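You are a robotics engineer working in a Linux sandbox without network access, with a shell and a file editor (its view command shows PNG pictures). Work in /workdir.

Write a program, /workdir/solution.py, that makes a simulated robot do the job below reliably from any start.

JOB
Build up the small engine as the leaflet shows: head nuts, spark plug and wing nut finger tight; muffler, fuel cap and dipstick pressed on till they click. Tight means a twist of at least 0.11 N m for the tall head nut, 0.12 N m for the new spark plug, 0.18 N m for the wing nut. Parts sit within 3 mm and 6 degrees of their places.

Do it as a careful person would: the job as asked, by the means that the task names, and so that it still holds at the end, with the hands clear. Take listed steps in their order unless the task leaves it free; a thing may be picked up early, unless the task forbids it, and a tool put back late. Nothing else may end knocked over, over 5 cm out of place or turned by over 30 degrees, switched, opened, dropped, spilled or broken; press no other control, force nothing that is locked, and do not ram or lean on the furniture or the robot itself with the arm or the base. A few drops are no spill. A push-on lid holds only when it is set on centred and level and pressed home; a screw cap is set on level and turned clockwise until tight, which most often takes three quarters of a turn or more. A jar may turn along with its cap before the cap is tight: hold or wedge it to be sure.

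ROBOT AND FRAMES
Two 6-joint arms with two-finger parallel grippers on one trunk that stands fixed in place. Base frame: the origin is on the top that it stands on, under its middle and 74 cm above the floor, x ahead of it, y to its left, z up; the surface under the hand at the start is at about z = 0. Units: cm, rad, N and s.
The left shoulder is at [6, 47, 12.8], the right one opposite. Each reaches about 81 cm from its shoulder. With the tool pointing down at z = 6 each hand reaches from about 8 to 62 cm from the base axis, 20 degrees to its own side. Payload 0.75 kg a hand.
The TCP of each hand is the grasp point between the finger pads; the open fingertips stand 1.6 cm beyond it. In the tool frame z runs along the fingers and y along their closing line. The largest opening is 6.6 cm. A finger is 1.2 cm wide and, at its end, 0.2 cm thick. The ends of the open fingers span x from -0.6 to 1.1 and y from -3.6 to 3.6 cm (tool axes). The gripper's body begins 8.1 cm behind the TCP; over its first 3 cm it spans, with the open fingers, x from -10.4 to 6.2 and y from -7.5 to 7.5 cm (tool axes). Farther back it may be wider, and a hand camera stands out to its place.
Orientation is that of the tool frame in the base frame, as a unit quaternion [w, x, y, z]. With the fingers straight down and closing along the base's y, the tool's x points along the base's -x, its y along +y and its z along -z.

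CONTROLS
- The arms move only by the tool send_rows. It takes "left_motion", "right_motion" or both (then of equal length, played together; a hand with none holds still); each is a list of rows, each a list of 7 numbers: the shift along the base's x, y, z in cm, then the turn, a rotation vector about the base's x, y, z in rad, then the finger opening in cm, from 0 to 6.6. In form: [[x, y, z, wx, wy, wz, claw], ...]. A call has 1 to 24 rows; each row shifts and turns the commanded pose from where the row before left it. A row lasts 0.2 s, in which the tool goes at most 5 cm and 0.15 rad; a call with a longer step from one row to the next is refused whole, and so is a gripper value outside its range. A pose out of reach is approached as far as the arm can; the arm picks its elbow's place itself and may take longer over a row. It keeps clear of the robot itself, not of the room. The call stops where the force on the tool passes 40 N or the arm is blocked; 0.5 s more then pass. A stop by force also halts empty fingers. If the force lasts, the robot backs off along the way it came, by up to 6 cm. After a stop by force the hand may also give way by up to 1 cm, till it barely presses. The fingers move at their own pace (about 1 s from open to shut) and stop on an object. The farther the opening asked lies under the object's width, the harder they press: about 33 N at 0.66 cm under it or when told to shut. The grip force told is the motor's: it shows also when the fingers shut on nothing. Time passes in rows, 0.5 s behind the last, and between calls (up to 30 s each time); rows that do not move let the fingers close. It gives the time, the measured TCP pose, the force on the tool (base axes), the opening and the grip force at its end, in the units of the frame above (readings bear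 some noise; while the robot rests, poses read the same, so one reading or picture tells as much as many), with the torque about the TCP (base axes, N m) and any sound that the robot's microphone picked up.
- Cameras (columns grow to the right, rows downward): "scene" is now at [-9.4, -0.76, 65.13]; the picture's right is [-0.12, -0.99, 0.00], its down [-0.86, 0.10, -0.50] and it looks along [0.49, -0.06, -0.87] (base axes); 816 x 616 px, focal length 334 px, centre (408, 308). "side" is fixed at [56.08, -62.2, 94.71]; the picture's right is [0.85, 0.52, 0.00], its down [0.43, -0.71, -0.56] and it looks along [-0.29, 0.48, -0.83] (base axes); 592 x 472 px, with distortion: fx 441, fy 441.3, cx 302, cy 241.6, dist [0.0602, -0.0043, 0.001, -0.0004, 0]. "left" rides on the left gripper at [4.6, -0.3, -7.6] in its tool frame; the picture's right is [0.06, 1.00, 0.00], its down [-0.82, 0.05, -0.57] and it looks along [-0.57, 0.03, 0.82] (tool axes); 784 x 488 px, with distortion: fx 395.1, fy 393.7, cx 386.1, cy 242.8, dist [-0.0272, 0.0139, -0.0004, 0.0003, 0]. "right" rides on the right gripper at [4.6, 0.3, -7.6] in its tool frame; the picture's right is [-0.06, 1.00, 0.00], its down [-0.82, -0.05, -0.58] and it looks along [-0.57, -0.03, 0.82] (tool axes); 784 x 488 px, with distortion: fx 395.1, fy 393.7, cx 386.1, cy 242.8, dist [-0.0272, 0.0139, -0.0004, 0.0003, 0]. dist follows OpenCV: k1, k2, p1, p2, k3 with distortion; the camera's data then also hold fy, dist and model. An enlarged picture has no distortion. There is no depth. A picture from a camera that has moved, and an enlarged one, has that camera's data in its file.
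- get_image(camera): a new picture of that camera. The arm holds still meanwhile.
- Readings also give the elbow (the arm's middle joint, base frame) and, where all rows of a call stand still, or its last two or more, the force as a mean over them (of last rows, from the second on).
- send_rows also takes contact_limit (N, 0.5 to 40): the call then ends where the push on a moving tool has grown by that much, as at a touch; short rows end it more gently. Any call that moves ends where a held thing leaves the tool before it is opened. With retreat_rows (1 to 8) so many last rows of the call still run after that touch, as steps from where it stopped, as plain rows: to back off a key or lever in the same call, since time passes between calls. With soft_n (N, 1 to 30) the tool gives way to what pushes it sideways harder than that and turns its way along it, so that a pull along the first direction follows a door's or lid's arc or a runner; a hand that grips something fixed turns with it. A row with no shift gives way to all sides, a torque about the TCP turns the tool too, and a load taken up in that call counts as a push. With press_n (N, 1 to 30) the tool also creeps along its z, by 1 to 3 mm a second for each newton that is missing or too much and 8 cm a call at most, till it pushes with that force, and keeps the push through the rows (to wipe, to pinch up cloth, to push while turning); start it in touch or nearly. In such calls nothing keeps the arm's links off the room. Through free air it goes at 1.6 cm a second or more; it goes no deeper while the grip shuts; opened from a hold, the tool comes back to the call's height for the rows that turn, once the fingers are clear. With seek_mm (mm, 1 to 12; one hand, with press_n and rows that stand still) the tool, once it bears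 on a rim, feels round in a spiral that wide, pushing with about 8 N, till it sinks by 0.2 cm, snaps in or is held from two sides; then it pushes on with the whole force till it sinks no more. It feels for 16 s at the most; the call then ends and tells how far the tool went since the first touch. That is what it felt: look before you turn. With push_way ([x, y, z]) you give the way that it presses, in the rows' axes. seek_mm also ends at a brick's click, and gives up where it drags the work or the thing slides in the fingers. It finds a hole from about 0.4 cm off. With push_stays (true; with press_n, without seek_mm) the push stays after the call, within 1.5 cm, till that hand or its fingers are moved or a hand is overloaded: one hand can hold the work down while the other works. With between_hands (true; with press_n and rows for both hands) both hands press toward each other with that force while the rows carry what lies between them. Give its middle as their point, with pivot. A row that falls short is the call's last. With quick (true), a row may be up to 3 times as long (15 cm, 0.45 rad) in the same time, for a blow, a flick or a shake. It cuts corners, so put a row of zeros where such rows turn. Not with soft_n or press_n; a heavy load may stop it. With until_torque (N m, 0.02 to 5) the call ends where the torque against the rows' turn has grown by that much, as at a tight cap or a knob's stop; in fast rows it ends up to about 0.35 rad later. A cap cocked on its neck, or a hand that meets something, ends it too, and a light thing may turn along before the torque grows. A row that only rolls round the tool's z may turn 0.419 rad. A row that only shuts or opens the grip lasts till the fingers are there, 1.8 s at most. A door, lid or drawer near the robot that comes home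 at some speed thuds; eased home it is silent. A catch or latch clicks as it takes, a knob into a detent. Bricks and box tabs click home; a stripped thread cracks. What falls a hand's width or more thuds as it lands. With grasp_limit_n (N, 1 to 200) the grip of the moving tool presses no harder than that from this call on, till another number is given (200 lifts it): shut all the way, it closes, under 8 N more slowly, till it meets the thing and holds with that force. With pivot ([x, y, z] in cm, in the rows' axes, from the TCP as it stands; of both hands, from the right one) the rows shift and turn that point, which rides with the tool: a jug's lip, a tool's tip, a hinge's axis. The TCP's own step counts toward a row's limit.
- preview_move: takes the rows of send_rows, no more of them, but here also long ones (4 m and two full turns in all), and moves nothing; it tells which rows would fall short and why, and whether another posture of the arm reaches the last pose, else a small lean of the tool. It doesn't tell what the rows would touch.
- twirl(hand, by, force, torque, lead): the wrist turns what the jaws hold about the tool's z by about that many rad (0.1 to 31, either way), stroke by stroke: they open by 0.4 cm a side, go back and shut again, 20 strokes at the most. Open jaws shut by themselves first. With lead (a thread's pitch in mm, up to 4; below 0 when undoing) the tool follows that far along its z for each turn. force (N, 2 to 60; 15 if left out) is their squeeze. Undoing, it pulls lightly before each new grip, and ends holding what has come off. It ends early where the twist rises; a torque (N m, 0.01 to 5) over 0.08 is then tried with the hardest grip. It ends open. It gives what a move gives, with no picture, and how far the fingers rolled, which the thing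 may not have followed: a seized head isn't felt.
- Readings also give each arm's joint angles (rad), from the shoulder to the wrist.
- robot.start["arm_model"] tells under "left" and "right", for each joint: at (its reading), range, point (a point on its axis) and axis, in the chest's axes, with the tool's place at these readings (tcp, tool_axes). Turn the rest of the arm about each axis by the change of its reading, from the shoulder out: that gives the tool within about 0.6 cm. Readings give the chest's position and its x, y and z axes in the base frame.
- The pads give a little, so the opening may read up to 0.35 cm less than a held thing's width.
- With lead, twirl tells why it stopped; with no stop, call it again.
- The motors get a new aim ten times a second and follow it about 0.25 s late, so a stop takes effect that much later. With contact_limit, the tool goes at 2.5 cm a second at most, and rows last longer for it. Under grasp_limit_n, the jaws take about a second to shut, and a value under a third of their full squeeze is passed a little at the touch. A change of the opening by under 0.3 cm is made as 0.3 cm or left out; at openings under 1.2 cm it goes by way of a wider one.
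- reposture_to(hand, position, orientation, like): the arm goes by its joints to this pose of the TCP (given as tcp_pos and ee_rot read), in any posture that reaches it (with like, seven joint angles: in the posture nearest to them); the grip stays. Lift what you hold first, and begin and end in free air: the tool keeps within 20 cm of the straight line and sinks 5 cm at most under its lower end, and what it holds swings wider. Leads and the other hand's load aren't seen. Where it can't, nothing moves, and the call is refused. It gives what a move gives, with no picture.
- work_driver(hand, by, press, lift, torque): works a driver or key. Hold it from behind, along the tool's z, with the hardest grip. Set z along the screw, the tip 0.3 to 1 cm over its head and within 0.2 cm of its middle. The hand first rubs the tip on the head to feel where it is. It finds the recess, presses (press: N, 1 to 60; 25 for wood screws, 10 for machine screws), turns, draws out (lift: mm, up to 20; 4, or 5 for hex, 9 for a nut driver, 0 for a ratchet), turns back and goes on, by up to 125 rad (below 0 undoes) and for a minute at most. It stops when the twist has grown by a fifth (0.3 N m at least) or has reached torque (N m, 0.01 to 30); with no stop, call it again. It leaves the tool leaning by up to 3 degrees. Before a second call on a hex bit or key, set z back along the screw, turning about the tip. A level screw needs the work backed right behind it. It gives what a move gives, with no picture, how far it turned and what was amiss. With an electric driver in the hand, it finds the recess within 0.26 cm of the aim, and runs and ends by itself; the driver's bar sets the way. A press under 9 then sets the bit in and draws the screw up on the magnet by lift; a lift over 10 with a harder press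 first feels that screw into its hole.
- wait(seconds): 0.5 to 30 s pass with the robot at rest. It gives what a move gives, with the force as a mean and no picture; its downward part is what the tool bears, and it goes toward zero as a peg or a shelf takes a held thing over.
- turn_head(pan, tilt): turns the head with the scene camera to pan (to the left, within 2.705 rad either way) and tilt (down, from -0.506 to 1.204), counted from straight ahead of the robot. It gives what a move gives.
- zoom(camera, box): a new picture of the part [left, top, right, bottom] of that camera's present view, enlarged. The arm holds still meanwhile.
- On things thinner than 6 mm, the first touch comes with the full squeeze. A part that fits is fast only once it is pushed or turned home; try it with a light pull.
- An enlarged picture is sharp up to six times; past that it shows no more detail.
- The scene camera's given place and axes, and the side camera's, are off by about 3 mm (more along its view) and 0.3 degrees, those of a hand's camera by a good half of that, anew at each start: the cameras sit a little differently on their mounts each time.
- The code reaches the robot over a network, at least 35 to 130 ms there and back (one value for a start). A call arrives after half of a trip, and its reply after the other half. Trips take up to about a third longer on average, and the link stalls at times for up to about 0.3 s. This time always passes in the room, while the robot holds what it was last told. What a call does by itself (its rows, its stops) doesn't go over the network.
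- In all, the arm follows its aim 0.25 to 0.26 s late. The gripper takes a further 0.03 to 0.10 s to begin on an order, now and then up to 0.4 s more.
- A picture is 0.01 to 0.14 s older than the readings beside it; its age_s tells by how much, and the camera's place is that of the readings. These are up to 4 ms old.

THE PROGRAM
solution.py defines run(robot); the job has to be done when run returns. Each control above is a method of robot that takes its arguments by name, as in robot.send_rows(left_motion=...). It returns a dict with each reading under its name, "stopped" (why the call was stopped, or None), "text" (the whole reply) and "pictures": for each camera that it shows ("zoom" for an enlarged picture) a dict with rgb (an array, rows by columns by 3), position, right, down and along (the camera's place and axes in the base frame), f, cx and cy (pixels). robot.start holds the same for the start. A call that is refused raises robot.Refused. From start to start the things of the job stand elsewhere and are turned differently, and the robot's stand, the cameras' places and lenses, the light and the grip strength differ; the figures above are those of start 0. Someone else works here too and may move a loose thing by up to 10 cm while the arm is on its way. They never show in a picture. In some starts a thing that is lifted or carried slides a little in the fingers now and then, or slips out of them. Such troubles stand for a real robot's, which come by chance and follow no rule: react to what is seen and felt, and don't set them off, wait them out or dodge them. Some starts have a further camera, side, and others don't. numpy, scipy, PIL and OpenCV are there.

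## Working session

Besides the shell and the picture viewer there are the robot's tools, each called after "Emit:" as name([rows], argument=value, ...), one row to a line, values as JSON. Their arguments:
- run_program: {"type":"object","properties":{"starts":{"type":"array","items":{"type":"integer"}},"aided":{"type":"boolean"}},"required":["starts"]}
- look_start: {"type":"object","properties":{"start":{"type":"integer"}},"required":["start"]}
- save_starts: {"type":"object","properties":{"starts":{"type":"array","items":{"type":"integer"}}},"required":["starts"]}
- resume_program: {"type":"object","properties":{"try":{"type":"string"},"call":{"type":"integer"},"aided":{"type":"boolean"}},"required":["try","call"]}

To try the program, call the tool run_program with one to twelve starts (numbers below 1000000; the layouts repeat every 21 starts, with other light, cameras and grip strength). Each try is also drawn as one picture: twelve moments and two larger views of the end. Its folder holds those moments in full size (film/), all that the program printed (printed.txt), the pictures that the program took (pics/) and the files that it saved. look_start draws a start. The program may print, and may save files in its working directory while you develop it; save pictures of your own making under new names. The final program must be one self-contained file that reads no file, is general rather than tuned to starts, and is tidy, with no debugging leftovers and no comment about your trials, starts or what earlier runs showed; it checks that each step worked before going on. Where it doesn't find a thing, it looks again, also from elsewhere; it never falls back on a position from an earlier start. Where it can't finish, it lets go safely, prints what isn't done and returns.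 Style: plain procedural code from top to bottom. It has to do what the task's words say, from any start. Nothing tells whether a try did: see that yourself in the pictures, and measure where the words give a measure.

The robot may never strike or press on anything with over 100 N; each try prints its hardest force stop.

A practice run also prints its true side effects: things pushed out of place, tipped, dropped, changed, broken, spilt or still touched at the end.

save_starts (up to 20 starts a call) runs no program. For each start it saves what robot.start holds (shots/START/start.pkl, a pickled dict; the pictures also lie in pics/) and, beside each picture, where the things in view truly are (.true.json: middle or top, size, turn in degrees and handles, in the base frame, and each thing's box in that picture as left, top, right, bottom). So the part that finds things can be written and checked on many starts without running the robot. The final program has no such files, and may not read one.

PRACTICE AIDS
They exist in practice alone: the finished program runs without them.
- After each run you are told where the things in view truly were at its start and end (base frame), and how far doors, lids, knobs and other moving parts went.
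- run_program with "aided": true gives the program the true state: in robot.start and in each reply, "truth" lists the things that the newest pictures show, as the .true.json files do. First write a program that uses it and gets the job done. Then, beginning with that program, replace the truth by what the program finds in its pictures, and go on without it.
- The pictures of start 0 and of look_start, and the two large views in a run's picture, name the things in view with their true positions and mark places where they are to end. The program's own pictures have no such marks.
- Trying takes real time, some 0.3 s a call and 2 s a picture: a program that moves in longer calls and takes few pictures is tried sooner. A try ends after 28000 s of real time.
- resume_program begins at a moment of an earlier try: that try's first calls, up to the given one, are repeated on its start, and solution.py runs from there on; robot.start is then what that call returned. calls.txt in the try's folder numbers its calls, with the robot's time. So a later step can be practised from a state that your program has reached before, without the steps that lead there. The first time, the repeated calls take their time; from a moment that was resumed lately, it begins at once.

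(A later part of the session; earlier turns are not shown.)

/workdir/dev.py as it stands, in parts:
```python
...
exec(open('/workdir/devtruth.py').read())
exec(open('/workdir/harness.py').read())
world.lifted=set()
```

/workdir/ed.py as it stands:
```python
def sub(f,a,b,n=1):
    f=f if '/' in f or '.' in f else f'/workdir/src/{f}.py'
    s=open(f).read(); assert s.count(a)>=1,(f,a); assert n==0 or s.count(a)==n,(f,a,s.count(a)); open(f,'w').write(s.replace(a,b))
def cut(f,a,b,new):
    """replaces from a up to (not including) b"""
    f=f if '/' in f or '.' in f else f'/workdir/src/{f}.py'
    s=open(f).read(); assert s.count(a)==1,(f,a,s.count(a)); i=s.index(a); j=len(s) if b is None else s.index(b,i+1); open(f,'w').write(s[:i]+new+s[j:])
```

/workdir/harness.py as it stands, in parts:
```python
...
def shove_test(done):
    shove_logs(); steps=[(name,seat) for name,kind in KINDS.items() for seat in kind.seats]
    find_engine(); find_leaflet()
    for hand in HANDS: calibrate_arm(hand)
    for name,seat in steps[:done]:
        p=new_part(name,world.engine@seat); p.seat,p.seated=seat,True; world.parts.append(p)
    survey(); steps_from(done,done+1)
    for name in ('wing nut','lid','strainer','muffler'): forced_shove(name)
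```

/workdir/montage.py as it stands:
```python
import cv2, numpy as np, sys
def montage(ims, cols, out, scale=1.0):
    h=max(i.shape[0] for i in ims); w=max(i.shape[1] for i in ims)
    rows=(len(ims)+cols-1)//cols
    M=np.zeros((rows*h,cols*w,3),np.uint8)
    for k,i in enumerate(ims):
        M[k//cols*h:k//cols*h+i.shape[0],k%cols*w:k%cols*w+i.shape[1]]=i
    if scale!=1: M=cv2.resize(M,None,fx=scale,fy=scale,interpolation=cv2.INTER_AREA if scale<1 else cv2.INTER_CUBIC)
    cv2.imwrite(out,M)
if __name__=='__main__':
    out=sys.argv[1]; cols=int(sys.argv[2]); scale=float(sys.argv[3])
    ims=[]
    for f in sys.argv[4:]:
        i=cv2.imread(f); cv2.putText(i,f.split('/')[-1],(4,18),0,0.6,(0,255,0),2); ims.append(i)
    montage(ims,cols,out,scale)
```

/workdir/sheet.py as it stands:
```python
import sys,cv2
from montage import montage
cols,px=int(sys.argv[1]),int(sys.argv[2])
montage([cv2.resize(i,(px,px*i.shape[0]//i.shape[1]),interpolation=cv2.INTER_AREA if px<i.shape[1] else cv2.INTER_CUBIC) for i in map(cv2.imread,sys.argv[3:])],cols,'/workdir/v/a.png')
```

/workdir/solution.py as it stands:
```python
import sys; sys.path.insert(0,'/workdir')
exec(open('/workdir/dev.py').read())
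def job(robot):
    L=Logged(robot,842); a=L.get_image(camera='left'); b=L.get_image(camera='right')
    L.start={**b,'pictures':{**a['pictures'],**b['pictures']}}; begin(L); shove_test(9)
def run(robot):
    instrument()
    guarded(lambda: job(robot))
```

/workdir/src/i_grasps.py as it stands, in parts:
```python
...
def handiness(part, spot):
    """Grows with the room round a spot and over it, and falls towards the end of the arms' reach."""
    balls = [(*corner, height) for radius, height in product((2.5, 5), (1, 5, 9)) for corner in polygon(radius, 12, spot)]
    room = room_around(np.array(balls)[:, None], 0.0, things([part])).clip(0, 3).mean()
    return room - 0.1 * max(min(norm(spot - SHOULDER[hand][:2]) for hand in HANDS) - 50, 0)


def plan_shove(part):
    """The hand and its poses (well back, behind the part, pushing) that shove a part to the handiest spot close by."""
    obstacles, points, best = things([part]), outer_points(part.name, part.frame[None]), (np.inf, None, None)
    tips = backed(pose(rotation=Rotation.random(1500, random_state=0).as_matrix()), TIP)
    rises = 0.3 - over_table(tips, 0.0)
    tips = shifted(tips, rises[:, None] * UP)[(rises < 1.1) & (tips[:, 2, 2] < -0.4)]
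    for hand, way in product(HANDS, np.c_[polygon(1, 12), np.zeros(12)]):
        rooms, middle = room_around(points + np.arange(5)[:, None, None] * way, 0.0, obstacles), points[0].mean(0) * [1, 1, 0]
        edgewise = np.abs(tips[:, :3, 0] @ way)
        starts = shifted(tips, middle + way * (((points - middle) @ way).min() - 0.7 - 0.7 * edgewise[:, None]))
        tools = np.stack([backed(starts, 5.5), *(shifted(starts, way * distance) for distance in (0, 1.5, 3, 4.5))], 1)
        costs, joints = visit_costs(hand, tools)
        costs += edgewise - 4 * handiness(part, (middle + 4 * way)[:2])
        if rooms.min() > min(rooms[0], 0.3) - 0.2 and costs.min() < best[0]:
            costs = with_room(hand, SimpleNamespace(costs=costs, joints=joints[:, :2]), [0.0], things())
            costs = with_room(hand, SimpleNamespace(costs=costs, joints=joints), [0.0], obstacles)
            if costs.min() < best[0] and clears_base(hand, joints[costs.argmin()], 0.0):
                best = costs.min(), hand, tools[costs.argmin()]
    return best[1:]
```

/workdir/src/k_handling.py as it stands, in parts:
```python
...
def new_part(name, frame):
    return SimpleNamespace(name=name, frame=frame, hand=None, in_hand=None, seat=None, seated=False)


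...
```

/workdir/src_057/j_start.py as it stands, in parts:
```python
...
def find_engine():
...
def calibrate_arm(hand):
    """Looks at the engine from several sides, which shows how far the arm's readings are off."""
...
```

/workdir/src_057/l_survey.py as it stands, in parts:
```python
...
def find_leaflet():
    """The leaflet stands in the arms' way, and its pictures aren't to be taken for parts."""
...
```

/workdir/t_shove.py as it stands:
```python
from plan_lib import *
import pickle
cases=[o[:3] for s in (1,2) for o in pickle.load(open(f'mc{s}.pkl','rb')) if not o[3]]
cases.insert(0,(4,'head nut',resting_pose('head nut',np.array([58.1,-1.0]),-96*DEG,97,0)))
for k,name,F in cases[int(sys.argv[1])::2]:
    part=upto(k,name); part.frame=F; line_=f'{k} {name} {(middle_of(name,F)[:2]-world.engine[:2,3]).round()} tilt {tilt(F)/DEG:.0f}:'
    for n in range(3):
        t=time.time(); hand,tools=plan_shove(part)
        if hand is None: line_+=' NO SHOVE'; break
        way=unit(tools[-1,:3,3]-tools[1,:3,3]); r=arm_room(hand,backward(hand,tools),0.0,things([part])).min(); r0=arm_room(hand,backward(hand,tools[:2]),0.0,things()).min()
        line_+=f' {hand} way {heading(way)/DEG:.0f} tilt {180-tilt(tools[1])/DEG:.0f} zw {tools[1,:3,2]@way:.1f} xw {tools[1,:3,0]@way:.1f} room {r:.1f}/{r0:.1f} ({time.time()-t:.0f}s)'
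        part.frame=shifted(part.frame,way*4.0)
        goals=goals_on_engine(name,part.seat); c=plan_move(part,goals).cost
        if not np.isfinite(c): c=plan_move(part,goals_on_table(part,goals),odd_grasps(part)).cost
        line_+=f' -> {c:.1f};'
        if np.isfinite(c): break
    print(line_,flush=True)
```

```bash
cd /workdir && sed -i 's/L.start={\*\*b,/L.start={**robot.start,/' solution.py
```

```text
(no output)
```

Emit:
resume_program(try="058_start319", call=842)

```text
start 319: the program ran to its end; ended at 1339 s after 23 calls; force stops 0; side effects: none; picture: runs/061_start319/film.png
truly, at the start (base frame, cm): intake valve middle [20.2, 2.6, 0.7], turned -116.0 degrees; exhaust valve middle [30.1, -23.7, 0.7], turned -9.0 degrees; dowel sleeve middle [52.4, 10.3, 0.7], turned 146.0 degrees; dowel sleeve middle [49.1, 18.8, 0.7], turned -106.0 degrees; copper head gasket middle [36.3, 32.3, 1.3], turned -71.0 degrees; cylinder head middle [44.8, 51.6, 1.5], turned -86.0 degrees; air cleaner pan middle [35.1, -40.4, 0.7], turned -125.0 degrees; pleated element middle [20.8, -26.3, 1.8], turned 33.0 degrees; air cleaner lid middle [19.5, -16.0, 0.6], turned 137.0 degrees; tank strainer middle [14.9, 34.8, 1.6], turned 54.0 degrees; tall head nut middle [46.6, 6.6, 0.9], turned 46.0 degrees; tall head nut middle [10.8, -17.1, 0.9], turned 73.0 degrees; tall head nut middle [13.7, -4.7, 0.9], turned -88.0 degrees; tall head nut middle [47.3, -2.0, 0.9], turned -111.0 degrees; new spark plug middle [46.2, -24.1, 6.4], turned -80.0 degrees; wing nut middle [28.2, -16.0, 0.8], turned -71.0 degrees
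truly, at the end (base frame, cm): copper head gasket middle [32.0, 7.4, 16.1], turned -90.0 degrees; cylinder head middle [32.1, 7.4, 17.6], turned -90.0 degrees; air cleaner pan middle [35.1, -40.4, 0.7], turned -125.0 degrees; pleated element middle [20.8, -26.3, 1.8], turned 33.0 degrees; air cleaner lid middle [19.5, -16.0, 0.6], turned 137.0 degrees; tank strainer middle [14.9, 34.8, 1.6], turned 54.0 degrees; tall head nut middle [35.0, 11.5, 19.6], turned 63.0 degrees; tall head nut middle [29.0, 11.5, 19.6], turned -151.0 degrees; tall head nut middle [35.6, 3.5, 19.6], turned -68.0 degrees; tall head nut middle [58.1, -1.0, 0.9], turned -96.0 degrees; new spark plug middle [46.2, -24.1, 6.4], turned -80.0 degrees; wing nut middle [28.2, -16.0, 0.8], turned -71.0 degrees; muffler middle [55.2, 25.8, 2.1], turned -101.0 degrees; fuel cap middle [30.8, 45.6, 1.0], turned -23.0 degrees; dipstick middle [47.1, -28.8, 5.5], turned -80.0 degrees; gasket rest middle [36.2, 32.7, 0.6], turned -71.0 degrees
Trouble('the left hand does not see the engine')
```

```bash
cd /workdir && tail -12 runs/061_start319/log.txt | cut -c1-160; python3 - <<'E'
from ed import *
sub('harness.py','''    find_engine(); find_leaflet()
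    for hand in HANDS: calibrate_arm(hand)
    for name,seat in steps[:done]:
        p=new_part(name,world.engine@seat); p.seat,p.seated=seat,True; world.parts.append(p)
''','''    find_engine(); find_leaflet()
    for name,seat in steps[:done]:
        p=new_part(name,world.engine@seat); p.seat,p.seated=seat,True; world.parts.append(p)
    inner=globals()['calibrate']
    def again():
        inner()
        for p in world.parts: p.frame=world.engine@p.seat
    globals()['calibrate']=again
    for hand in HANDS: calibrate_arm(hand)
    globals()['calibrate']=inner
''')
E
```

```text
  File "solution.py", line 8, in <lambda>
    guarded(lambda: job(robot))
                    ~~~^^^^^^^
  File "solution.py", line 5, in job
    L.start={**robot.start,'pictures':{**a['pictures'],**b['pictures']}}; begin(L); shove_test(9)
                                                                                    ~~~~~~~~~~^^^
  File "<string>", line 294, in shove_test
  File "/workdir/src/j_start.py", line 53, in calibrate_arm
    raise Trouble(f'the {hand} hand does not see the engine')
<run_path>.Trouble: the left hand does not see the engine

[865|1339s] real 41 cpu 6
```

Emit:
resume_program(try="058_start319", call=842)

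```text
start 319: the program ran to its end; ended at 2772 s after 1175 calls; force stops 0; side effects: none; picture: runs/062_start319/film.png
truly, at the start (base frame, cm): intake valve middle [20.2, 2.6, 0.7], turned -116.0 degrees; exhaust valve middle [30.1, -23.7, 0.7], turned -9.0 degrees; dowel sleeve middle [52.4, 10.3, 0.7], turned 146.0 degrees; dowel sleeve middle [49.1, 18.8, 0.7], turned -106.0 degrees; copper head gasket middle [36.3, 32.3, 1.3], turned -71.0 degrees; cylinder head middle [44.8, 51.6, 1.5], turned -86.0 degrees; air cleaner pan middle [35.1, -40.4, 0.7], turned -125.0 degrees; pleated element middle [20.8, -26.3, 1.8], turned 33.0 degrees; air cleaner lid middle [19.5, -16.0, 0.6], turned 137.0 degrees; tank strainer middle [14.9, 34.8, 1.6], turned 54.0 degrees; tall head nut middle [46.6, 6.6, 0.9], turned 46.0 degrees; tall head nut middle [10.8, -17.1, 0.9], turned 73.0 degrees; tall head nut middle [13.7, -4.7, 0.9], turned -88.0 degrees; tall head nut middle [47.3, -2.0, 0.9], turned -111.0 degrees; new spark plug middle [46.2, -24.1, 6.4], turned -80.0 degrees; wing nut middle [28.2, -16.0, 0.8], turned -71.0 degrees
truly, at the end (base frame, cm): copper head gasket middle [32.0, 7.4, 16.1], turned -90.0 degrees; cylinder head middle [32.1, 7.4, 17.6], turned -90.0 degrees; air cleaner pan middle [35.1, -40.4, 0.7], turned -125.0 degrees; pleated element middle [20.7, -26.5, 1.8], turned 34.0 degrees; air cleaner lid middle [18.1, -13.0, 0.6], turned 131.0 degrees; tank strainer middle [17.9, 36.1, 1.6], turned 47.0 degrees; tall head nut middle [35.0, 11.5, 19.6], turned 63.0 degrees; tall head nut middle [29.0, 11.5, 19.6], turned -151.0 degrees; tall head nut middle [35.6, 3.5, 19.6], turned -68.0 degrees; tall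 head nut middle [26.1, -0.7, 1.5], turned 151.0 degrees; new spark plug middle [46.2, -24.1, 6.4], turned -80.0 degrees; wing nut middle [21.7, -20.4, 0.6], turned -152.0 degrees; muffler middle [55.2, 25.8, 2.1], turned -101.0 degrees; fuel cap middle [30.8, 45.6, 1.0], turned -23.0 degrees; dipstick middle [47.1, -28.8, 5.5], turned -80.0 degrees; polish bottle middle [24.5, -72.0, 4.5], turned -90.0 degrees
trouble: the head nut is not on its place
trouble: the head nut is not where it was
trouble: the head nut is not where it was
trouble: the head nut is not where it was
trouble: the head nut cannot be taken
trouble: the head nut is not where it was
trouble: the head nut is not where it was
trouble: the head nut is not where it was
gave up at head nut
```

```bash
cd /workdir; grep -v "engine \|blob\|found with" runs/062_start319/log.txt | cut -c1-210 | head -90; tail -1 runs/062_start319/log.txt
```

```text
[896|1381s] survey: dipstick[ 47 -29] spark plug[ 46 -24] element[ 21 -27] muffler[55 25] fuel cap[31 45] strainer[15 34] pan[ 35 -41] lid[ 19 -16] wing nut[ 28 -16] head nut[58 -1]
[896|1381s] == checkpoint survey
[896|1381s] STEP head nut
[896|1381s]   plan head nut at [58.2  0.   1.1] inf
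[896|1381s]   plan head nut at [58.2  0.   1.1] inf
[896|1381s]   shove plan head nut [58.1 -1.4  0.9] left way [0.5 0.9 0. ] z [ 0.44 -0.49 -0.75] x [-0.66  0.39 -0.65]
[898|1425s]   part head nut True score 0.74 n 137 off [ 0.55 -0.66  0.26] [ 0.5  0.  -0.8]
[898|1425s]   plan head nut at [58.8 -0.6  1.4] inf
[898|1425s]   plan head nut at [58.8 -0.6  1.4] 5.55 left lean 130 [0.  0.  1.9] [-0.7  1.1  0.7 -0.4  0.7  1. ] [-0.3  0.6  1.5 -0.4  1.5  2.2]
[900|1430s]   part head nut True score 0.73 n 185 off [-0.36 -0.21  0.  ] [-0.3  0.1 -0.2]
[902|1432s]   settle 1 calls [ 0.07 -0.    0.04] 0.08
[903|1432s]   part head nut True score 0.70 n 369 off [-0.35 -0.23 -0.02] [-0.3  0.1 -0.3]
[911|1440s]   settle 7 calls [-0.15 -0.08  0.03] 0.64
[912|1440s]   part head nut True score 0.72 n 161 off [-0.82 -0.29 -0.  ] [-0.2 -0.4  3.6]
[912|1440s]   part head nut True score 0.72 n 161 off [-0.82 -0.29 -0.  ] [-0.2 -0.4  3.6]
[920|1447s]   settle 7 calls [ 0.02 -0.08  0.29] 0.6
[921|1448s]   fingers (0,) w=1.43 g=28.5 F=[-4.5, 3.1, 6.1] M=[0.16, 0.12, 0.04]
[925|1452s]   settle 3 calls [-0.03  0.04 -0.1 ] 0.22
[926|1452s]   held head nut score 0.64 (0.15/0.64) n 96 off [ 0.02 -0.52 -0.07] [-12.7   7.2  -9.9] w=1.43
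[926|1452s]   revise 0.76 0.30
[926|1452s]   REVISED [-0.27  0.73  1.33 -0.45  1.7   2.49]
[931|1463s]   fingers (2.5300000000000002,) w=2.53 g=0.1 F=[7.4, -2.5, -1.3] M=[-0.06, 0.13, -0.02]
[932|1465s]   plan head nut at [42.9 29.1  1.1] 2.37 left lean 90 [0.  0.  1.9] [-0.5  0.3  1.9  0.1  0.9 -1. ] [-1.5  0.8  1.   1.4  2.   1.3]
[935|1473s]   part head nut True score 0.81 n 176 off [ 0.99 -0.82  0.36] [-0.4  0.1  2.5]
[936|1474s]   settle 0 calls [-0.01  0.05  0.05] 0.45
[937|1474s]   part head nut True score 0.64 n 385 off [ 1.16 -0.77  0.11] [-0.5  0.2  3. ]
[938|1476s]   settle 0 calls [-0.04 -0.02 -0.01] 0.42
[939|1476s]   part head nut True score 0.66 n 594 off [ 1.13 -0.81  0.25] [-0.4  0.   3.1]
[941|1478s]   settle 1 calls [ 0.    0.03 -0.01] 0.16
[942|1480s]   fingers (0,) w=1.58 g=27.5 F=[-0.8, 0.2, -0.4] M=[0.0, -0.16, -0.09]
[944|1481s]   held head nut score 0.87 (0.32/0.87) n 130 off [-0.03 -0.25 -0.03] [-0.   2.4 -0. ] w=1.58
[944|1481s]   revise 0.29 0.04
[951|1499s]   held head nut score 0.50 (0.50/0.51) n 236 off [ 0.03 -0.06 -0.03] [-0.   0.1  0. ] w=1.58
[952|1501s]   settle 1 calls [ 0.04 -0.04 -0.07] 0.39
[955|1501s]   held head nut score 0.50 (0.50/0.49) n 242 off [-0.03  0.01  0.03] [-0.   0.1 -0.1] w=1.58
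[960|1506s]   settle 5 calls [ 0.01 -0.02 -0.03] 0.18
[961|1508s]   over seat [ 0.01 -0.07  0.88] w=1.43 g=27.8 F=[-0.9, 0.2, 6.8] M=[0.18, 0.17, -0.07]
[961|1508s]   over seat [ 0.01 -0.07  0.88] w=1.43 g=27.8 F=[-0.9, 0.2, 6.8] M=[0.18, 0.17, -0.07]
[962|1508s]    ! send_rows heard=thud
[962|1509s]   fingers (2.5300000000000002,) w=2.53 g=0.1 F=[0.0, 6.7, -0.6] M=[-0.01, -0.02, 0.0]
[966|1511s]   seated head nut None score 0.21 n 514 at [ 0.   -0.08 -0.09] tilt 0.2
[971|1519s]   seated head nut None score 0.24 n 637 at [ 0.12 -0.14 -0.06] tilt 0.6
[971|1519s] TROUBLE the head nut is not on its place ['height_on_seat:24', 'lose:14']
[973|1528s] STEP head nut
[1098|1640s] survey: dipstick[ 47 -29] spark plug[ 46 -24] element[ 21 -27] muffler[55 25] fuel cap[31 45] strainer[15 34] pan[ 35 -41] lid[ 19 -16] wing nut[ 28 -16]
[1098|1640s] == checkpoint survey
[1103|1650s]   seated head nut None score 0.25 n 592 at [ 0.15 -0.22 -0.3 ] tilt 1.2
[1103|1650s]  find_fallen head nut 126 s [ 48.4 -10.6   1.4] 136
[1103|1650s]   plan head nut at [ 49.5 -10.6   2.5] inf
[1103|1650s]   plan head nut at [ 49.5 -10.6   2.5] 3.74 right lean 134 [0.  0.  1.9] [ 0.7  0.7  1.1  0.2  1.1 -0.1] [ 1.   0.5  1.7 -0.5  1.4 -0.8]
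[1106|1689s]   part head nut False score 0.12 n 177 off [1.43 0.68 0.05] [ 2.  0. -2.]
[1109|1689s] TROUBLE the head nut is not where it was ['bring:328', 'take:172', 'doubt:24']
[1110|1695s] STEP head nut
[1246|1806s] survey: dipstick[ 47 -29] spark plug[ 46 -24] element[ 21 -27] muffler[55 25] strainer[15 34] fuel cap[31 45] pan[ 35 -41] lid[ 19 -16] wing nut[ 28 -16]
[1246|1806s] == checkpoint survey
[1251|1814s]   seated head nut None score 0.23 n 605 at [ 0.11 -0.13 -0.18] tilt 0.7
[1251|1814s]  find_fallen head nut 147 s [35.  31.3  0.7] 87
[1251|1814s]   plan head nut at [35.6 29.9  0.7] 1.75 left lean 67 [0.  0.  1.9] [-0.3  0.1  2.3 -0.5  0.6  1.3] [-1.5  0.7  0.9  1.1  1.9  1.3]
[1254|1851s]   part head nut False score 0.27 n 204 off [1.52 0.81 0.13] [ 0.2  0.1 -0.8]
[1258|1851s] TROUBLE the head nut is not where it was ['bring:334', 'take:172', 'doubt:24']
[1259|1857s] STEP head nut
[1375|1956s] survey: dipstick[ 47 -29] spark plug[ 46 -24] element[ 21 -27] muffler[55 25] fuel cap[31 45] strainer[15 34] pan[ 35 -41] lid[ 19 -16] wing nut[ 28 -16]
[1375|1956s] == checkpoint survey
[1380|1968s]   seated head nut None score 0.24 n 596 at [ 0.1  -0.16 -0.23] tilt 1.2
[1380|1968s]  find_fallen head nut 122 s [34.6 32.   1.3] 106
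[1380|1968s]   plan head nut at [34.1 33.3  1.7] 2.94 left lean 90 [0.  0.  1.9] [-0.5  0.4  1.8 -0.   1.3 -2.4] [-1.5  0.8  1.   1.4  2.   1.3]
[1384|2010s]   part head nut True score 0.53 n 164 off [ 2.57 -0.05 -0.57] [10.1  3.5  0. ]
[1384|2010s]   plan head nut at [36.7 33.2  1.9] 4.17 left lean 98 [0.  0.  1.9] [-0.5  0.5  1.7  0.   1.4  0.7] [-1.5  0.9  1.1  1.6  2.  -1.9]
[1384|2010s]   plan head nut at [36.7 33.2  1.9] 2.50 left lean 118 [0.  0.  1.9] [-0.4  0.2  2.  -0.   0.9  0.6] [-1.3  0.8  1.1 -0.4  1.2  1.2]
[1387|2021s]   part head nut True score 0.43 n 200 off [-0.39  0.08  0.1 ] [-22.6  -7.9  -0. ]
[1387|2021s]   plan head nut at [36.3 33.4  1. ] 2.32 left lean 82 [0.  0.  1.9] [-0.5  0.3  1.9  0.1  1.1 -2.5] [-1.5  0.8  1.   1.3  2.   1.3]
[1390|2028s]   part head nut False score 0.30 n 193 off [ 0.3   0.15 -0.19] [-0.1 -0.  -0.1]
[1393|2028s] TROUBLE the head nut is not where it was ['bring:334', 'take:172', 'doubt:24']
[1394|2035s] STEP head nut
[1516|2135s] survey: dipstick[ 47 -29] spark plug[ 46 -24] element[ 21 -27] muffler[55 25] fuel cap[31 45] strainer[15 34] pan[ 35 -41] lid[ 19 -16] wing nut[ 28 -16]
[1516|2135s] == checkpoint survey
[1521|2142s]   seated head nut None score 0.23 n 592 at [ 0.12 -0.14 -0.28] tilt 0.3
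[1521|2142s]  find_fallen head nut 163 s [39.1  4.9  0.9] 89
[1521|2142s]   plan head nut at [40.6  4.9  0.9] inf
[1521|2142s]   plan head nut at [40.6  4.9  0.9] inf
[1521|2142s]   shove plan head nut [39.1  4.9  0.9] None
[1521|2142s] TROUBLE the head nut cannot be taken ['bring:333', 'shove:302', 'doubt:24']
[1523|2180s] STEP head nut
[1651|2297s] survey: dipstick[ 47 -29] spark plug[ 46 -24] element[ 21 -27] muffler[55 25] strainer[15 34] fuel cap[31 45] pan[ 35 -41] lid[ 19 -16] wing nut[ 28 -16]
[1651|2297s] == checkpoint survey
[1656|2306s]   seated head nut None score 0.25 n 588 at [ 0.14 -0.14 -0.3 ] tilt 1.5
[1656|2306s]  find_fallen head nut 93 s [37.8 33.1  1. ] 114
[1656|2306s]   plan head nut at [38.3 31.8  1.6] 2.48 left lean 90 [0.  0.  1.9] [-0.2  0.1  2.3 -0.6  0.6  1.5] [-1.5  0.8  1.   1.4  2.   1.3]
[1659|2344s]   part head nut True score 0.52 n 172 off [-0.96 -0.87  0.28] [-15.7  -5.7  -0.4]
[1659|2344s]   plan head nut at [37.2 31.2  2.3] 2.96 left lean 97 [0.  0.  1.9] [-0.1  0.1  2.3 -1.   0.6  1.9] [-1.5  0.9  1.1  1.6  2.   1.3]
[2017|2772s] real 2706 cpu 1298
```

```bash
cd /workdir && rm -f v/a.png; ls runs/062_start319/ov | awk -F_ '$1>=944 && $1<=971' | tr '\n' ' '; python3 sheet.py 4 380 $(ls runs/062_start319/ov/09{44,51,55,66}*.jpg) ; grep "engine" runs/062_start319/log.txt | head -40 | cut -c1-170
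```

```text
0944_25_held_head_nut_0.87.jpg 0949_26_engine.jpg 0951_27_held_head_nut_0.50.jpg 0951_28_held_head_nut_0.50.jpg 0951_29_held_head_nut_0.50.jpg 0953_30_engine.jpg 0955_31_held_head_nut_0.50.jpg 0955_32_held_head_nut_0.50.jpg 0955_33_held_head_nut_0.50.jpg 0964_34_engine.jpg 0966_35_set_head_nut_0.21.jpg 0966_36_set_head_nut_0.21.jpg 0966_37_set_head_nut_0.21.jpg 0971_38_set_head_nut_0.24.jpg 0971_39_set_head_nut_0.24.jpg 0971_40_set_head_nut_0.24.jpg [849|1304s]   engine side scene score 0.52 n 1290 off [ 0.12 -0.   -0.21] [ 0.   0.1 -0.2]
[849|1304s]   engine scene score 0.52 n 1290 off [ 0.12 -0.   -0.21] [ 0.   0.1 -0.2] left [ 0.  0. -0.]
[852|1312s]   engine left score 0.40 n 339 off [ 1.24  1.94 -1.61] [ 2.6 -2.8 -1.1] left [ 0.   -0.01 -0.02]
[854|1315s]   engine left score 0.22 n 428 off [1.22 0.49 1.39] [0.1 0.8 2.7] 
[857|1322s]   engine left score 0.51 n 385 off [ 0.08 -0.4   0.78] [ 3.2  0.9 -0.6] left [ 0.04 -0.07  0.08]
[859|1326s]   engine left score 0.33 n 246 off [ 0.01  0.11 -0.14] [ 1.9 -1.1  0.2] 
[862|1333s]   engine left score 0.33 n 353 off [ 0.97 -0.18  0.18] [1.8 1.  1.1] 
[864|1336s]   engine left score 0.33 n 366 off [ 0.21  0.17 -0.09] [ 0.4  1.9 -0.6] 
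[866|1341s]   engine left score 0.48 n 371 off [-0.08 -0.16 -0.09] [-0.9  0.4 -1. ] left [ 0.01 -0.07 -0.08]
[868|1344s]   engine left score 0.64 n 563 off [ 0.17 -0.05 -0.05] [2.3 0.3 0.1] left [ 0.05 -0.04 -0.01]
[871|1352s]   engine right score 0.54 n 401 off [-0.21  0.13  0.03] [ 3.2  5.5 -3.7] left [ 0. -0. -0.]
[873|1355s]   engine right score 0.50 n 368 off [-0.25  0.18  0.61] [ 0.3 -0.9 -0.1] left [-0.04  0.02  0.04]
[876|1362s]   engine right score 0.37 n 206 off [-0.04 -0.23 -0.07] [-1.8 -0.8  0.5] 
[879|1369s]   engine right score 0.53 n 415 off [0.22 0.13 0.23] [-0.5 -0.7 -1.1] left [-0.03 -0.01  0.01]
[881|1374s]   engine right score 0.47 n 297 off [-0.14 -0.16  0.02] [ 0.1  0.  -0.3] left [-0.04 -0.04  0.03]
[883|1378s]   engine right score 0.55 n 622 off [-0.03  0.02 -0.04] [-0.3 -0.  -0.3] left [ 0.    0.   -0.01]
[949|1499s]   engine left score 0.22 n 74 off [-0.1  -0.07  0.08] [ 0.   0.2 -0. ] 
[950|1499s]   engine side right score 0.55 n 344 off [ 0.03  0.04 -0.04] [-0.3 -0.  -0.2]
[951|1499s]   engine side scene score 0.68 n 238 off [-0.02 -0.   -0.03] [-0. -0.  0.]
[953|1501s]   engine left score 0.27 n 81 off [-0.14  0.04  0.02] [ 0.2 -0.1 -0. ] 
[954|1501s]   engine side right score 0.57 n 326 off [ 0.05  0.05 -0.06] [-0.3 -0.  -0.2]
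[955|1501s]   engine side scene score 0.67 n 275 off [-0.01  0.   -0.03] [-0.  -0.1  0. ]
[964|1511s]   engine left score 0.34 n 157 off [-0.1   0.12 -0.02] [-0.1 -0.1  0.5] 
[965|1511s]   engine side right score 0.55 n 364 off [ 0.04  0.03 -0.08] [-0.4 -0.1 -0.2]
[966|1511s]   engine side scene score 0.68 n 440 off [-0.04 -0.01  0.01] [ 0.  -0.   0.1]
[969|1519s]   engine left score 0.53 n 402 off [ 0.08 -0.1   0.01] [ 0.6  0.3 -0.1] left [ 0.04 -0.07  0.01]
[970|1519s]   engine side right score 0.56 n 588 off [ 0.03  0.01 -0.06] [-0.3  0.  -0.1]
[971|1519s]   engine side scene score 0.66 n 638 off [-0.02 -0.   -0.02] [0.  0.  0.1]
[1101|1650s]   engine left score 0.59 n 455 off [ 0.08 -0.19  0.08] [ 1.2  0.4 -0.2] left [ 0.07 -0.15  0.07]
[1102|1650s]   engine side right score 0.55 n 616 off [ 0.04  0.01 -0.06] [-0.3  0.  -0.1]
[1103|1650s]   engine side scene score 0.65 n 660 off [-0.01 -0.   -0.01] [0.  0.  0.1]
[1249|1814s]   engine left score 0.56 n 456 off [ 0.04 -0.09  0.04] [ 1.   0.3 -0. ] left [ 0.04 -0.07  0.04]
[1250|1814s]   engine side right score 0.57 n 614 off [ 0.02 -0.   -0.04] [-0.3  0.  -0.2]
[1251|1814s]   engine side scene score 0.66 n 660 off [-0.01 -0.   -0.01] [-0.   0.   0.1]
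[1378|1968s]   engine left score 0.60 n 455 off [ 0.06 -0.11  0.06] [ 1.   0.3 -0.2] left [ 0.05 -0.09  0.05]
[1379|1968s]   engine side right score 0.55 n 609 off [ 0.04 -0.01 -0.05] [-0.3 -0.  -0.2]
[1380|1968s]   engine side scene score 0.66 n 660 off [-0.01 -0.   -0.01] [-0.   0.   0.1]
[1519|2142s]   engine left score 0.59 n 452 off [ 0.06 -0.1   0.04] [ 0.9  0.3 -0.1] left [ 0.05 -0.08  0.03]
[1520|2142s]   engine side right score 0.56 n 616 off [ 0.03  0.02 -0.05] [-0.3 -0.  -0.2]
[1521|2142s]   engine side scene score 0.65 n 660 off [-0.01 -0.   -0.01] [0.  0.  0.1]
```

View /workdir/v/a.png

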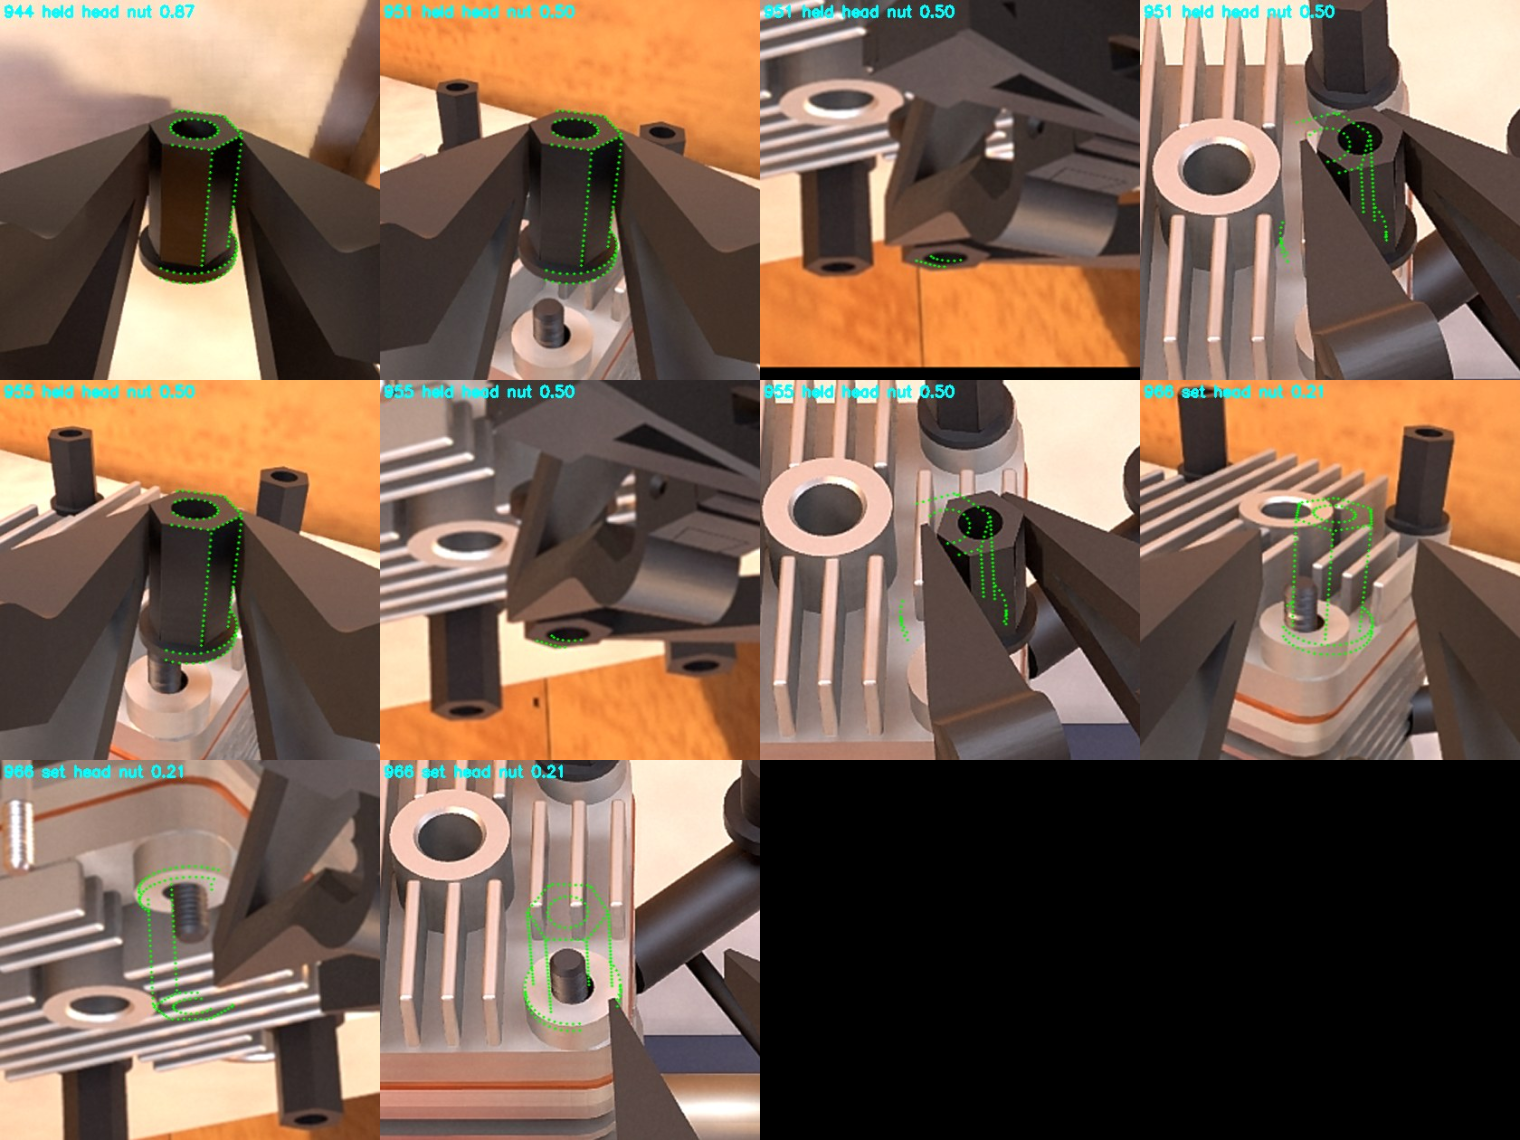

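```bash
cd /workdir && grep -v "engine \|blob" runs/062_start319/log.txt | sed -n '/STEP shove/,$p' | cut -c1-220; rm -f v/a.png; n=$(grep -m1 "STEP shove" runs/062_start319/log.txt | sed 's/\[\([0-9]*\).*/\1/'); ls runs/062_start319/pics | grep -v "zoom\|json" | sort -n | tail -26 | tr '\n' ' '
```

```text
[1958|2676s] STEP shove wing nut [ 28.24 -16.39   0.74]
[1958|2676s]   shove plan wing nut [ 28.2 -16.4   0.7] right way [1. 0. 0.] z [-0.1   0.36 -0.93] x [ 0.03 -0.93 -0.37]
[1960|2682s]   part wing nut True score 0.59 n 233 off [-0.16  0.13 -0.05] [1.8 0.2 0.8]
[1961|2684s]   fingers (0,) w=0.0 g=21.9 F=[3.7, 2.6, -0.6] M=[-0.15, 0.11, 0.03]
[1962|2687s]   shove glide True [ 25.92 -16.17   0.75] [ 25.92 -16.18   0.63] 0.37 w=0.0 g=22.3 F=[1.1, 1.8, 4.7] M=[-0.11, 0.11, -0.01]
[1964|2688s]   settle 1 calls [ 0.01  0.01 -0.06] 0.32
[1965|2692s]   shove glide True [ 29.77 -15.93   0.6 ] [ 30.42 -16.18   0.63] 0.22 w=0.0 g=22.2 F=[-10.0, -6.1, 4.1] M=[0.03, -0.08, -0.25]
[1967|2694s]   shove glide True [ 25.82 -16.04   0.66] [ 25.92 -16.18   0.63] 0.27 w=0.0 g=22.0 F=[7.5, 5.7, -3.4] M=[-0.08, 0.01, 0.23]
[1969|2696s]   shove glide True [ 26.18 -18.14   5.54] [ 26.47 -18.18   5.72] 5.17 w=0.0 g=22.0 F=[-1.5, 0.6, -6.8] M=[0.12, -0.12, 0.05]
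[1971|2702s]   fingers (2.0,) w=0.0 g=0.1 F=[3.0, 2.3, 0.0] M=[-0.12, 0.05, 0.08]
[1973|2702s]  found with right missing ['head nut', 'wing nut']
[1973|2702s] TROUBLE the wing nut had to be shoved []
[1974|2702s]    ! send_rows heard=thud
[1974|2708s] == checkpoint shoved
[1974|2708s] STEP shove lid [ 19.48 -16.38   0.58]
[1975|2708s]   shove plan lid [ 19.5 -16.4   0.6] right way [-0.5  0.9  0. ] z [-0.57  0.08 -0.82] x [-0.75 -0.45  0.48]
[1977|2713s]   part lid True score 0.79 n 105 off [-0.17  0.23 -0.13] [ 0.  -0.3 -0. ]
[1978|2715s]   fingers (0,) w=0.0 g=21.9 F=[-1.7, -0.1, -1.2] M=[-0.02, 0.05, -0.03]
[1979|2718s]   shove glide True [ 21.27 -18.96   0.66] [ 21.11 -19.28   0.48] 0.34 w=0.0 g=22.2 F=[2.9, 2.0, 5.8] M=[-0.12, 0.07, -0.02]
[1982|2719s]   settle 2 calls [-0.05 -0.02  0.01] 0.31
[1983|2723s]   shove glide True [ 19.35 -16.05   0.21] [ 18.86 -15.38   0.48] -0.11 w=0.0 g=21.9 F=[-3.6, -12.2, 5.4] M=[0.03, 0.01, 0.17]
[1985|2726s]   shove glide True [ 21.28 -19.39   0.29] [ 21.11 -19.28   0.48] -0.03 w=0.0 g=21.6 F=[5.4, 7.2, -2.7] M=[0.02, -0.06, -0.18]
[1987|2728s]   shove glide True [ 24.25 -19.98   4.55] [ 24.25 -19.7    4.99] 4.23 w=0.0 g=22.3 F=[-1.0, 0.1, -5.6] M=[0.11, -0.12, -0.05]
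[1989|2729s]   fingers (2.0,) w=2.0 g=0.1 F=[-0.6, -0.3, 1.7] M=[0.04, -0.05, -0.09]
[1992|2729s]  found with right missing ['head nut']
[1992|2729s] TROUBLE the lid had to be shoved [array([-1.55,  3.1 , -0.05])]
[1993|2736s] == checkpoint shoved
[1993|2736s] STEP shove strainer [14.9  34.49  1.61]
[1995|2736s]   shove plan strainer [14.9 34.5  1.6] left way [0.9 0.5 0. ] z [ 0.17  0.75 -0.63] x [-0.51  0.62  0.6 ]
[1997|2741s]   part strainer True score 0.73 n 187 off [ 0.36 -0.18  0.03] [ 0.5 -0.6 -0. ]
[1998|2743s]   fingers (0,) w=0.0 g=21.7 F=[0.6, -2.2, -1.9] M=[0.14, -0.09, -0.03]
[1999|2745s]   shove glide True [13.18 32.95  1.13] [13.1  33.06  1.1 ] 0.45 w=0.0 g=22.1 F=[-1.3, -2.5, 3.5] M=[0.15, 0.12, 0.02]
[2001|2746s]   settle 1 calls [ 0.05 -0.01 -0.02] 0.43
[2002|2750s]   shove glide True [16.91 35.21  1.11] [17.   35.31  1.1 ] 0.41 w=0.0 g=21.8 F=[0.4, -5.7, -4.4] M=[0.11, -0.04, 0.14]
[2004|2752s]   shove glide True [13.1  33.21  0.94] [13.1  33.06  1.1 ] 0.09 w=0.0 g=22.2 F=[0.4, 5.6, 2.8] M=[-0.12, 0.08, -0.15]
[2006|2755s]   shove glide True [12.05 29.05  4.43] [12.15 28.92  4.58] 3.63 w=0.0 g=21.7 F=[1.5, 1.3, -4.6] M=[-0.16, -0.14, 0.0]
[2008|2757s]   fingers (2.0,) w=2.0 g=0.0 F=[1.2, -0.3, 0.9] M=[0.05, 0.1, -0.08]
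[2013|2757s]  found with left missing ['head nut']
[2013|2757s] TROUBLE the strainer had to be shoved [array([3.3 , 1.07, 0.06])]
[2014|2762s] == checkpoint shoved
[2014|2762s] STEP shove muffler [55.12 25.41  2.18]
[2014|2762s]   shove plan muffler [55.1 25.4  2.2] left way [-0.5  0.9  0. ] z [ 0.35  0.49 -0.8 ] x [-0.63 -0.51 -0.58]
[2016|2767s]   part muffler True score 0.65 n 118 off [0.86 0.19 0.46] [ 0.  -0.   0.6]
[2017|2772s] == checkpoint shoved
[2017|2772s] real 2706 cpu 1298
1975_right.png 1987_left.png 1998_right.png 2006_right.png 2013_left.png 2019_right.png 2020_right.png 2024_right.png 2027_right.png 2030_right.png 2032_right.png 2034_right.png 2036_right.png 2041_right.png 2044_right.png 2048_right.png 2050_right.png 2052_right.png 2054_right.png 2061_left.png 2064_left.png 2067_left.png 2069_left.png 2071_left.png 2073_left.png 2080_left.png 
```

```bash
cd /workdir && rm -f v/a.png; P=runs/062_start319/pics; python3 sheet.py 4 390 $P/2020_right.png $P/2024_right.png $P/2027_right.png $P/2030_right.png $P/2032_right.png $P/2034_right.png $P/2036_right.png $P/2044_right.png $P/2048_right.png $P/2050_right.png $P/2052_right.png $P/2054_right.png
```

```text
(no output)
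```

View /workdir/v/a.png

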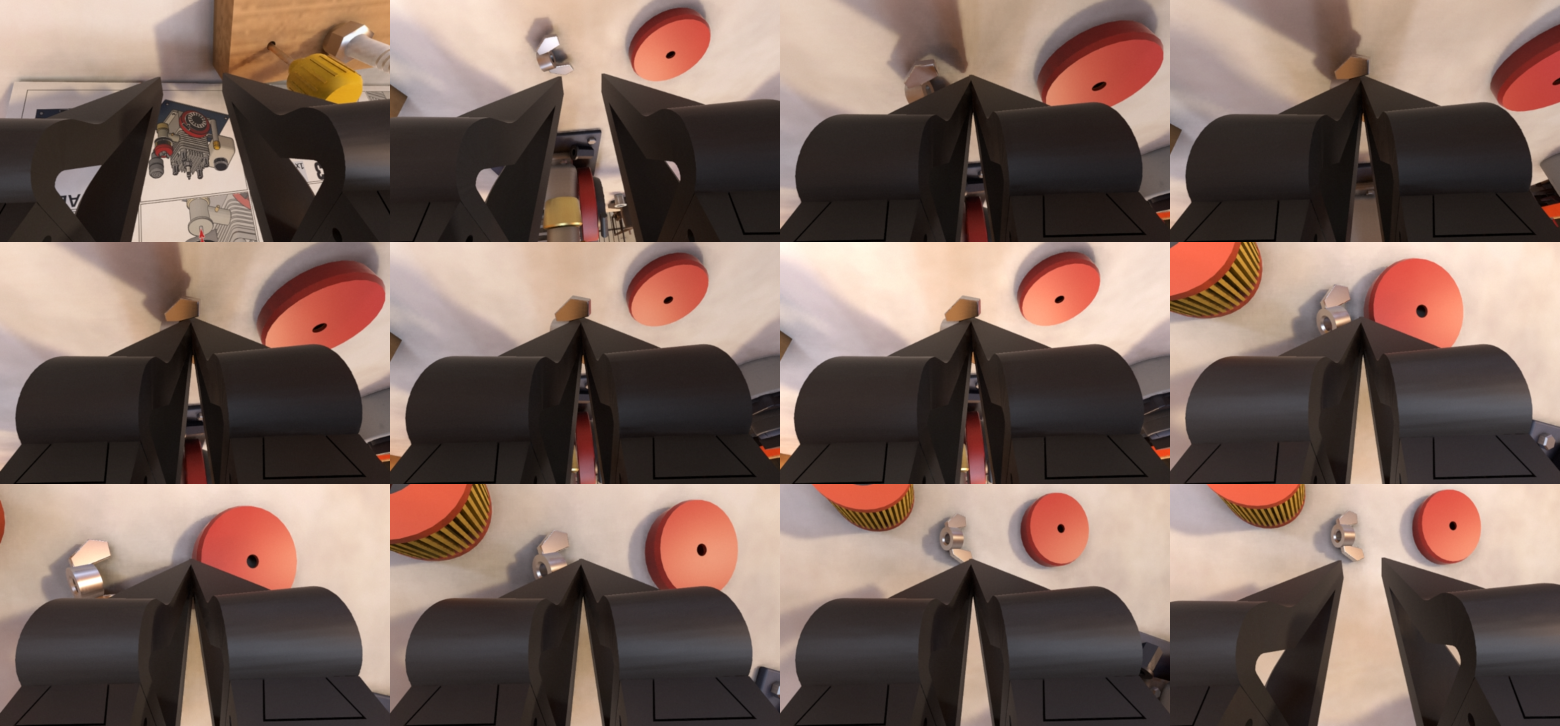

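```bash
cd /workdir && python3 - <<'E'
from ed import *
sub('src/i_grasps.py',"""        costs += edgewise - 4 * handiness(part, (middle + 4 * way)[:2])
""","""        between_wings = part.name == 'wing nut' and way @ part.frame[:3, 2] < -0.3
        costs += edgewise + 10 * between_wings - 4 * handiness(part, (middle + 4 * way)[:2])
""")
E
export OMP_NUM_THREADS=1 OPENBLAS_NUM_THREADS=1; python3 t_shove.py 0 > mc1.txt 2>&1 & python3 t_shove.py 1 > mc2.txt 2>&1; wait; cat mc1.txt mc2.txt | cut -c1-200
python3 build.py && python3 -m py_compile solution.py && wc -l solution.py && awk 'length>135' solution.py | wc -l; cp -r src src_063; cp solution.py solution_063.py; sed -n '/^def handiness/,/^    return best\[1:\]/p' solution.py
```

```text
4 head nut [26. -8.] tilt 97: left way 60 tilt 42 zw -0.2 xw 0.0 room 1.6/0.4 (1s) -> 4.0;
9 dowel sleeve [-2. 19.] tilt 90: left way 120 tilt 49 zw -0.6 xw -0.8 room 0.4/0.1 (1s) -> 3.8;
3 element [14. -4.] tilt 90: left way -90 tilt 45 zw 0.7 xw -0.7 room 1.3/1.2 (1s) -> 2.6;
10 wing nut [  3. -22.] tilt 180: right way 180 tilt 24 zw -0.2 xw -0.0 room 1.0/0.4 (1s) -> 4.8;
1 wing nut [  1. -15.] tilt 90: right way -150 tilt 25 zw 0.2 xw -0.0 room 0.7/0.6 (1s) -> 4.9;
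13 dowel sleeve [ 6. 23.] tilt 90: left way 90 tilt 51 zw -0.1 xw 0.2 room 0.2/0.2 (1s) -> 5.1;
5 element [ -3. -13.] tilt 90: right way 0 tilt 48 zw 0.7 xw 0.3 room 0.6/0.7 (1s) -> 3.7;
17 element [ -5. -16.] tilt 90: right way 180 tilt 28 zw 0.3 xw -0.6 room 0.7/0.7 (1s) -> 2.9;
3 dowel sleeve [15. 12.] tilt 90: NO SHOVE
6 head nut [-12.  -4.] tilt 180: right way 150 tilt 46 zw 0.1 xw -0.2 room 0.4/0.3 (2s) -> inf; left way 90 tilt 20 zw 0.3 xw 0.5 room 0.4/0.5 (1s) -> 4.9;
17 dowel sleeve [-8. 21.] tilt 90: NO SHOVE
13 head nut [ 11. -10.] tilt 97: NO SHOVE
2 element [-12.  -9.] tilt 90: right way 120 tilt 40 zw -0.0 xw -0.3 room 1.2/0.3 (1s) -> 3.9;
10 dowel sleeve [ 1. 15.] tilt 90: left way 120 tilt 50 zw -0.5 xw 0.2 room 0.3/0.3 (1s) -> 4.8;
15 head nut [ 12. -10.] tilt 180: NO SHOVE
2367 solution.py
0
def handiness(part, spot):
    """Grows with the room round a spot and over it, and falls towards the end of the arms' reach."""
    balls = [(*corner, height) for radius, height in product((2.5, 5), (1, 5, 9)) for corner in polygon(radius, 12, spot)]
    room = room_around(np.array(balls)[:, None], 0.0, things([part])).clip(0, 3).mean()
    return room - 0.1 * max(min(norm(spot - SHOULDER[hand][:2]) for hand in HANDS) - 50, 0)


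def plan_shove(part):
    """The hand and its poses (well back, behind the part, pushing) that shove a part to the handiest spot close by."""
    obstacles, points, best = things([part]), outer_points(part.name, part.frame[None]), (np.inf, None, None)
    tips = backed(pose(rotation=Rotation.random(1500, random_state=0).as_matrix()), TIP)
    rises = 0.3 - over_table(tips, 0.0)
    tips = shifted(tips, rises[:, None] * UP)[(rises < 1.1) & (tips[:, 2, 2] < -0.4)]
    for hand, way in product(HANDS, np.c_[polygon(1, 12), np.zeros(12)]):
        rooms, middle = room_around(points + np.arange(5)[:, None, None] * way, 0.0, obstacles), points[0].mean(0) * [1, 1, 0]
        edgewise = np.abs(tips[:, :3, 0] @ way)
        starts = shifted(tips, middle + way * (((points - middle) @ way).min() - 0.7 - 0.7 * edgewise[:, None]))
        tools = np.stack([backed(starts, 5.5), *(shifted(starts, way * distance) for distance in (0, 1.5, 3, 4.5))], 1)
        costs, joints = visit_costs(hand, tools)
        between_wings = part.name == 'wing nut' and way @ part.frame[:3, 2] < -0.3
        costs += edgewise + 10 * between_wings - 4 * handiness(part, (middle + 4 * way)[:2])
        if rooms.min() > min(rooms[0], 0.3) - 0.2 and costs.min() < best[0]:
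            costs = with_room(hand, SimpleNamespace(costs=costs, joints=joints[:, :2]), [0.0], things())
            costs = with_room(hand, SimpleNamespace(costs=costs, joints=joints), [0.0], obstacles)
            if costs.min() < best[0] and clears_base(hand, joints[costs.argmin()], 0.0):
                best = costs.min(), hand, tools[costs.argmin()]
    return best[1:]
```

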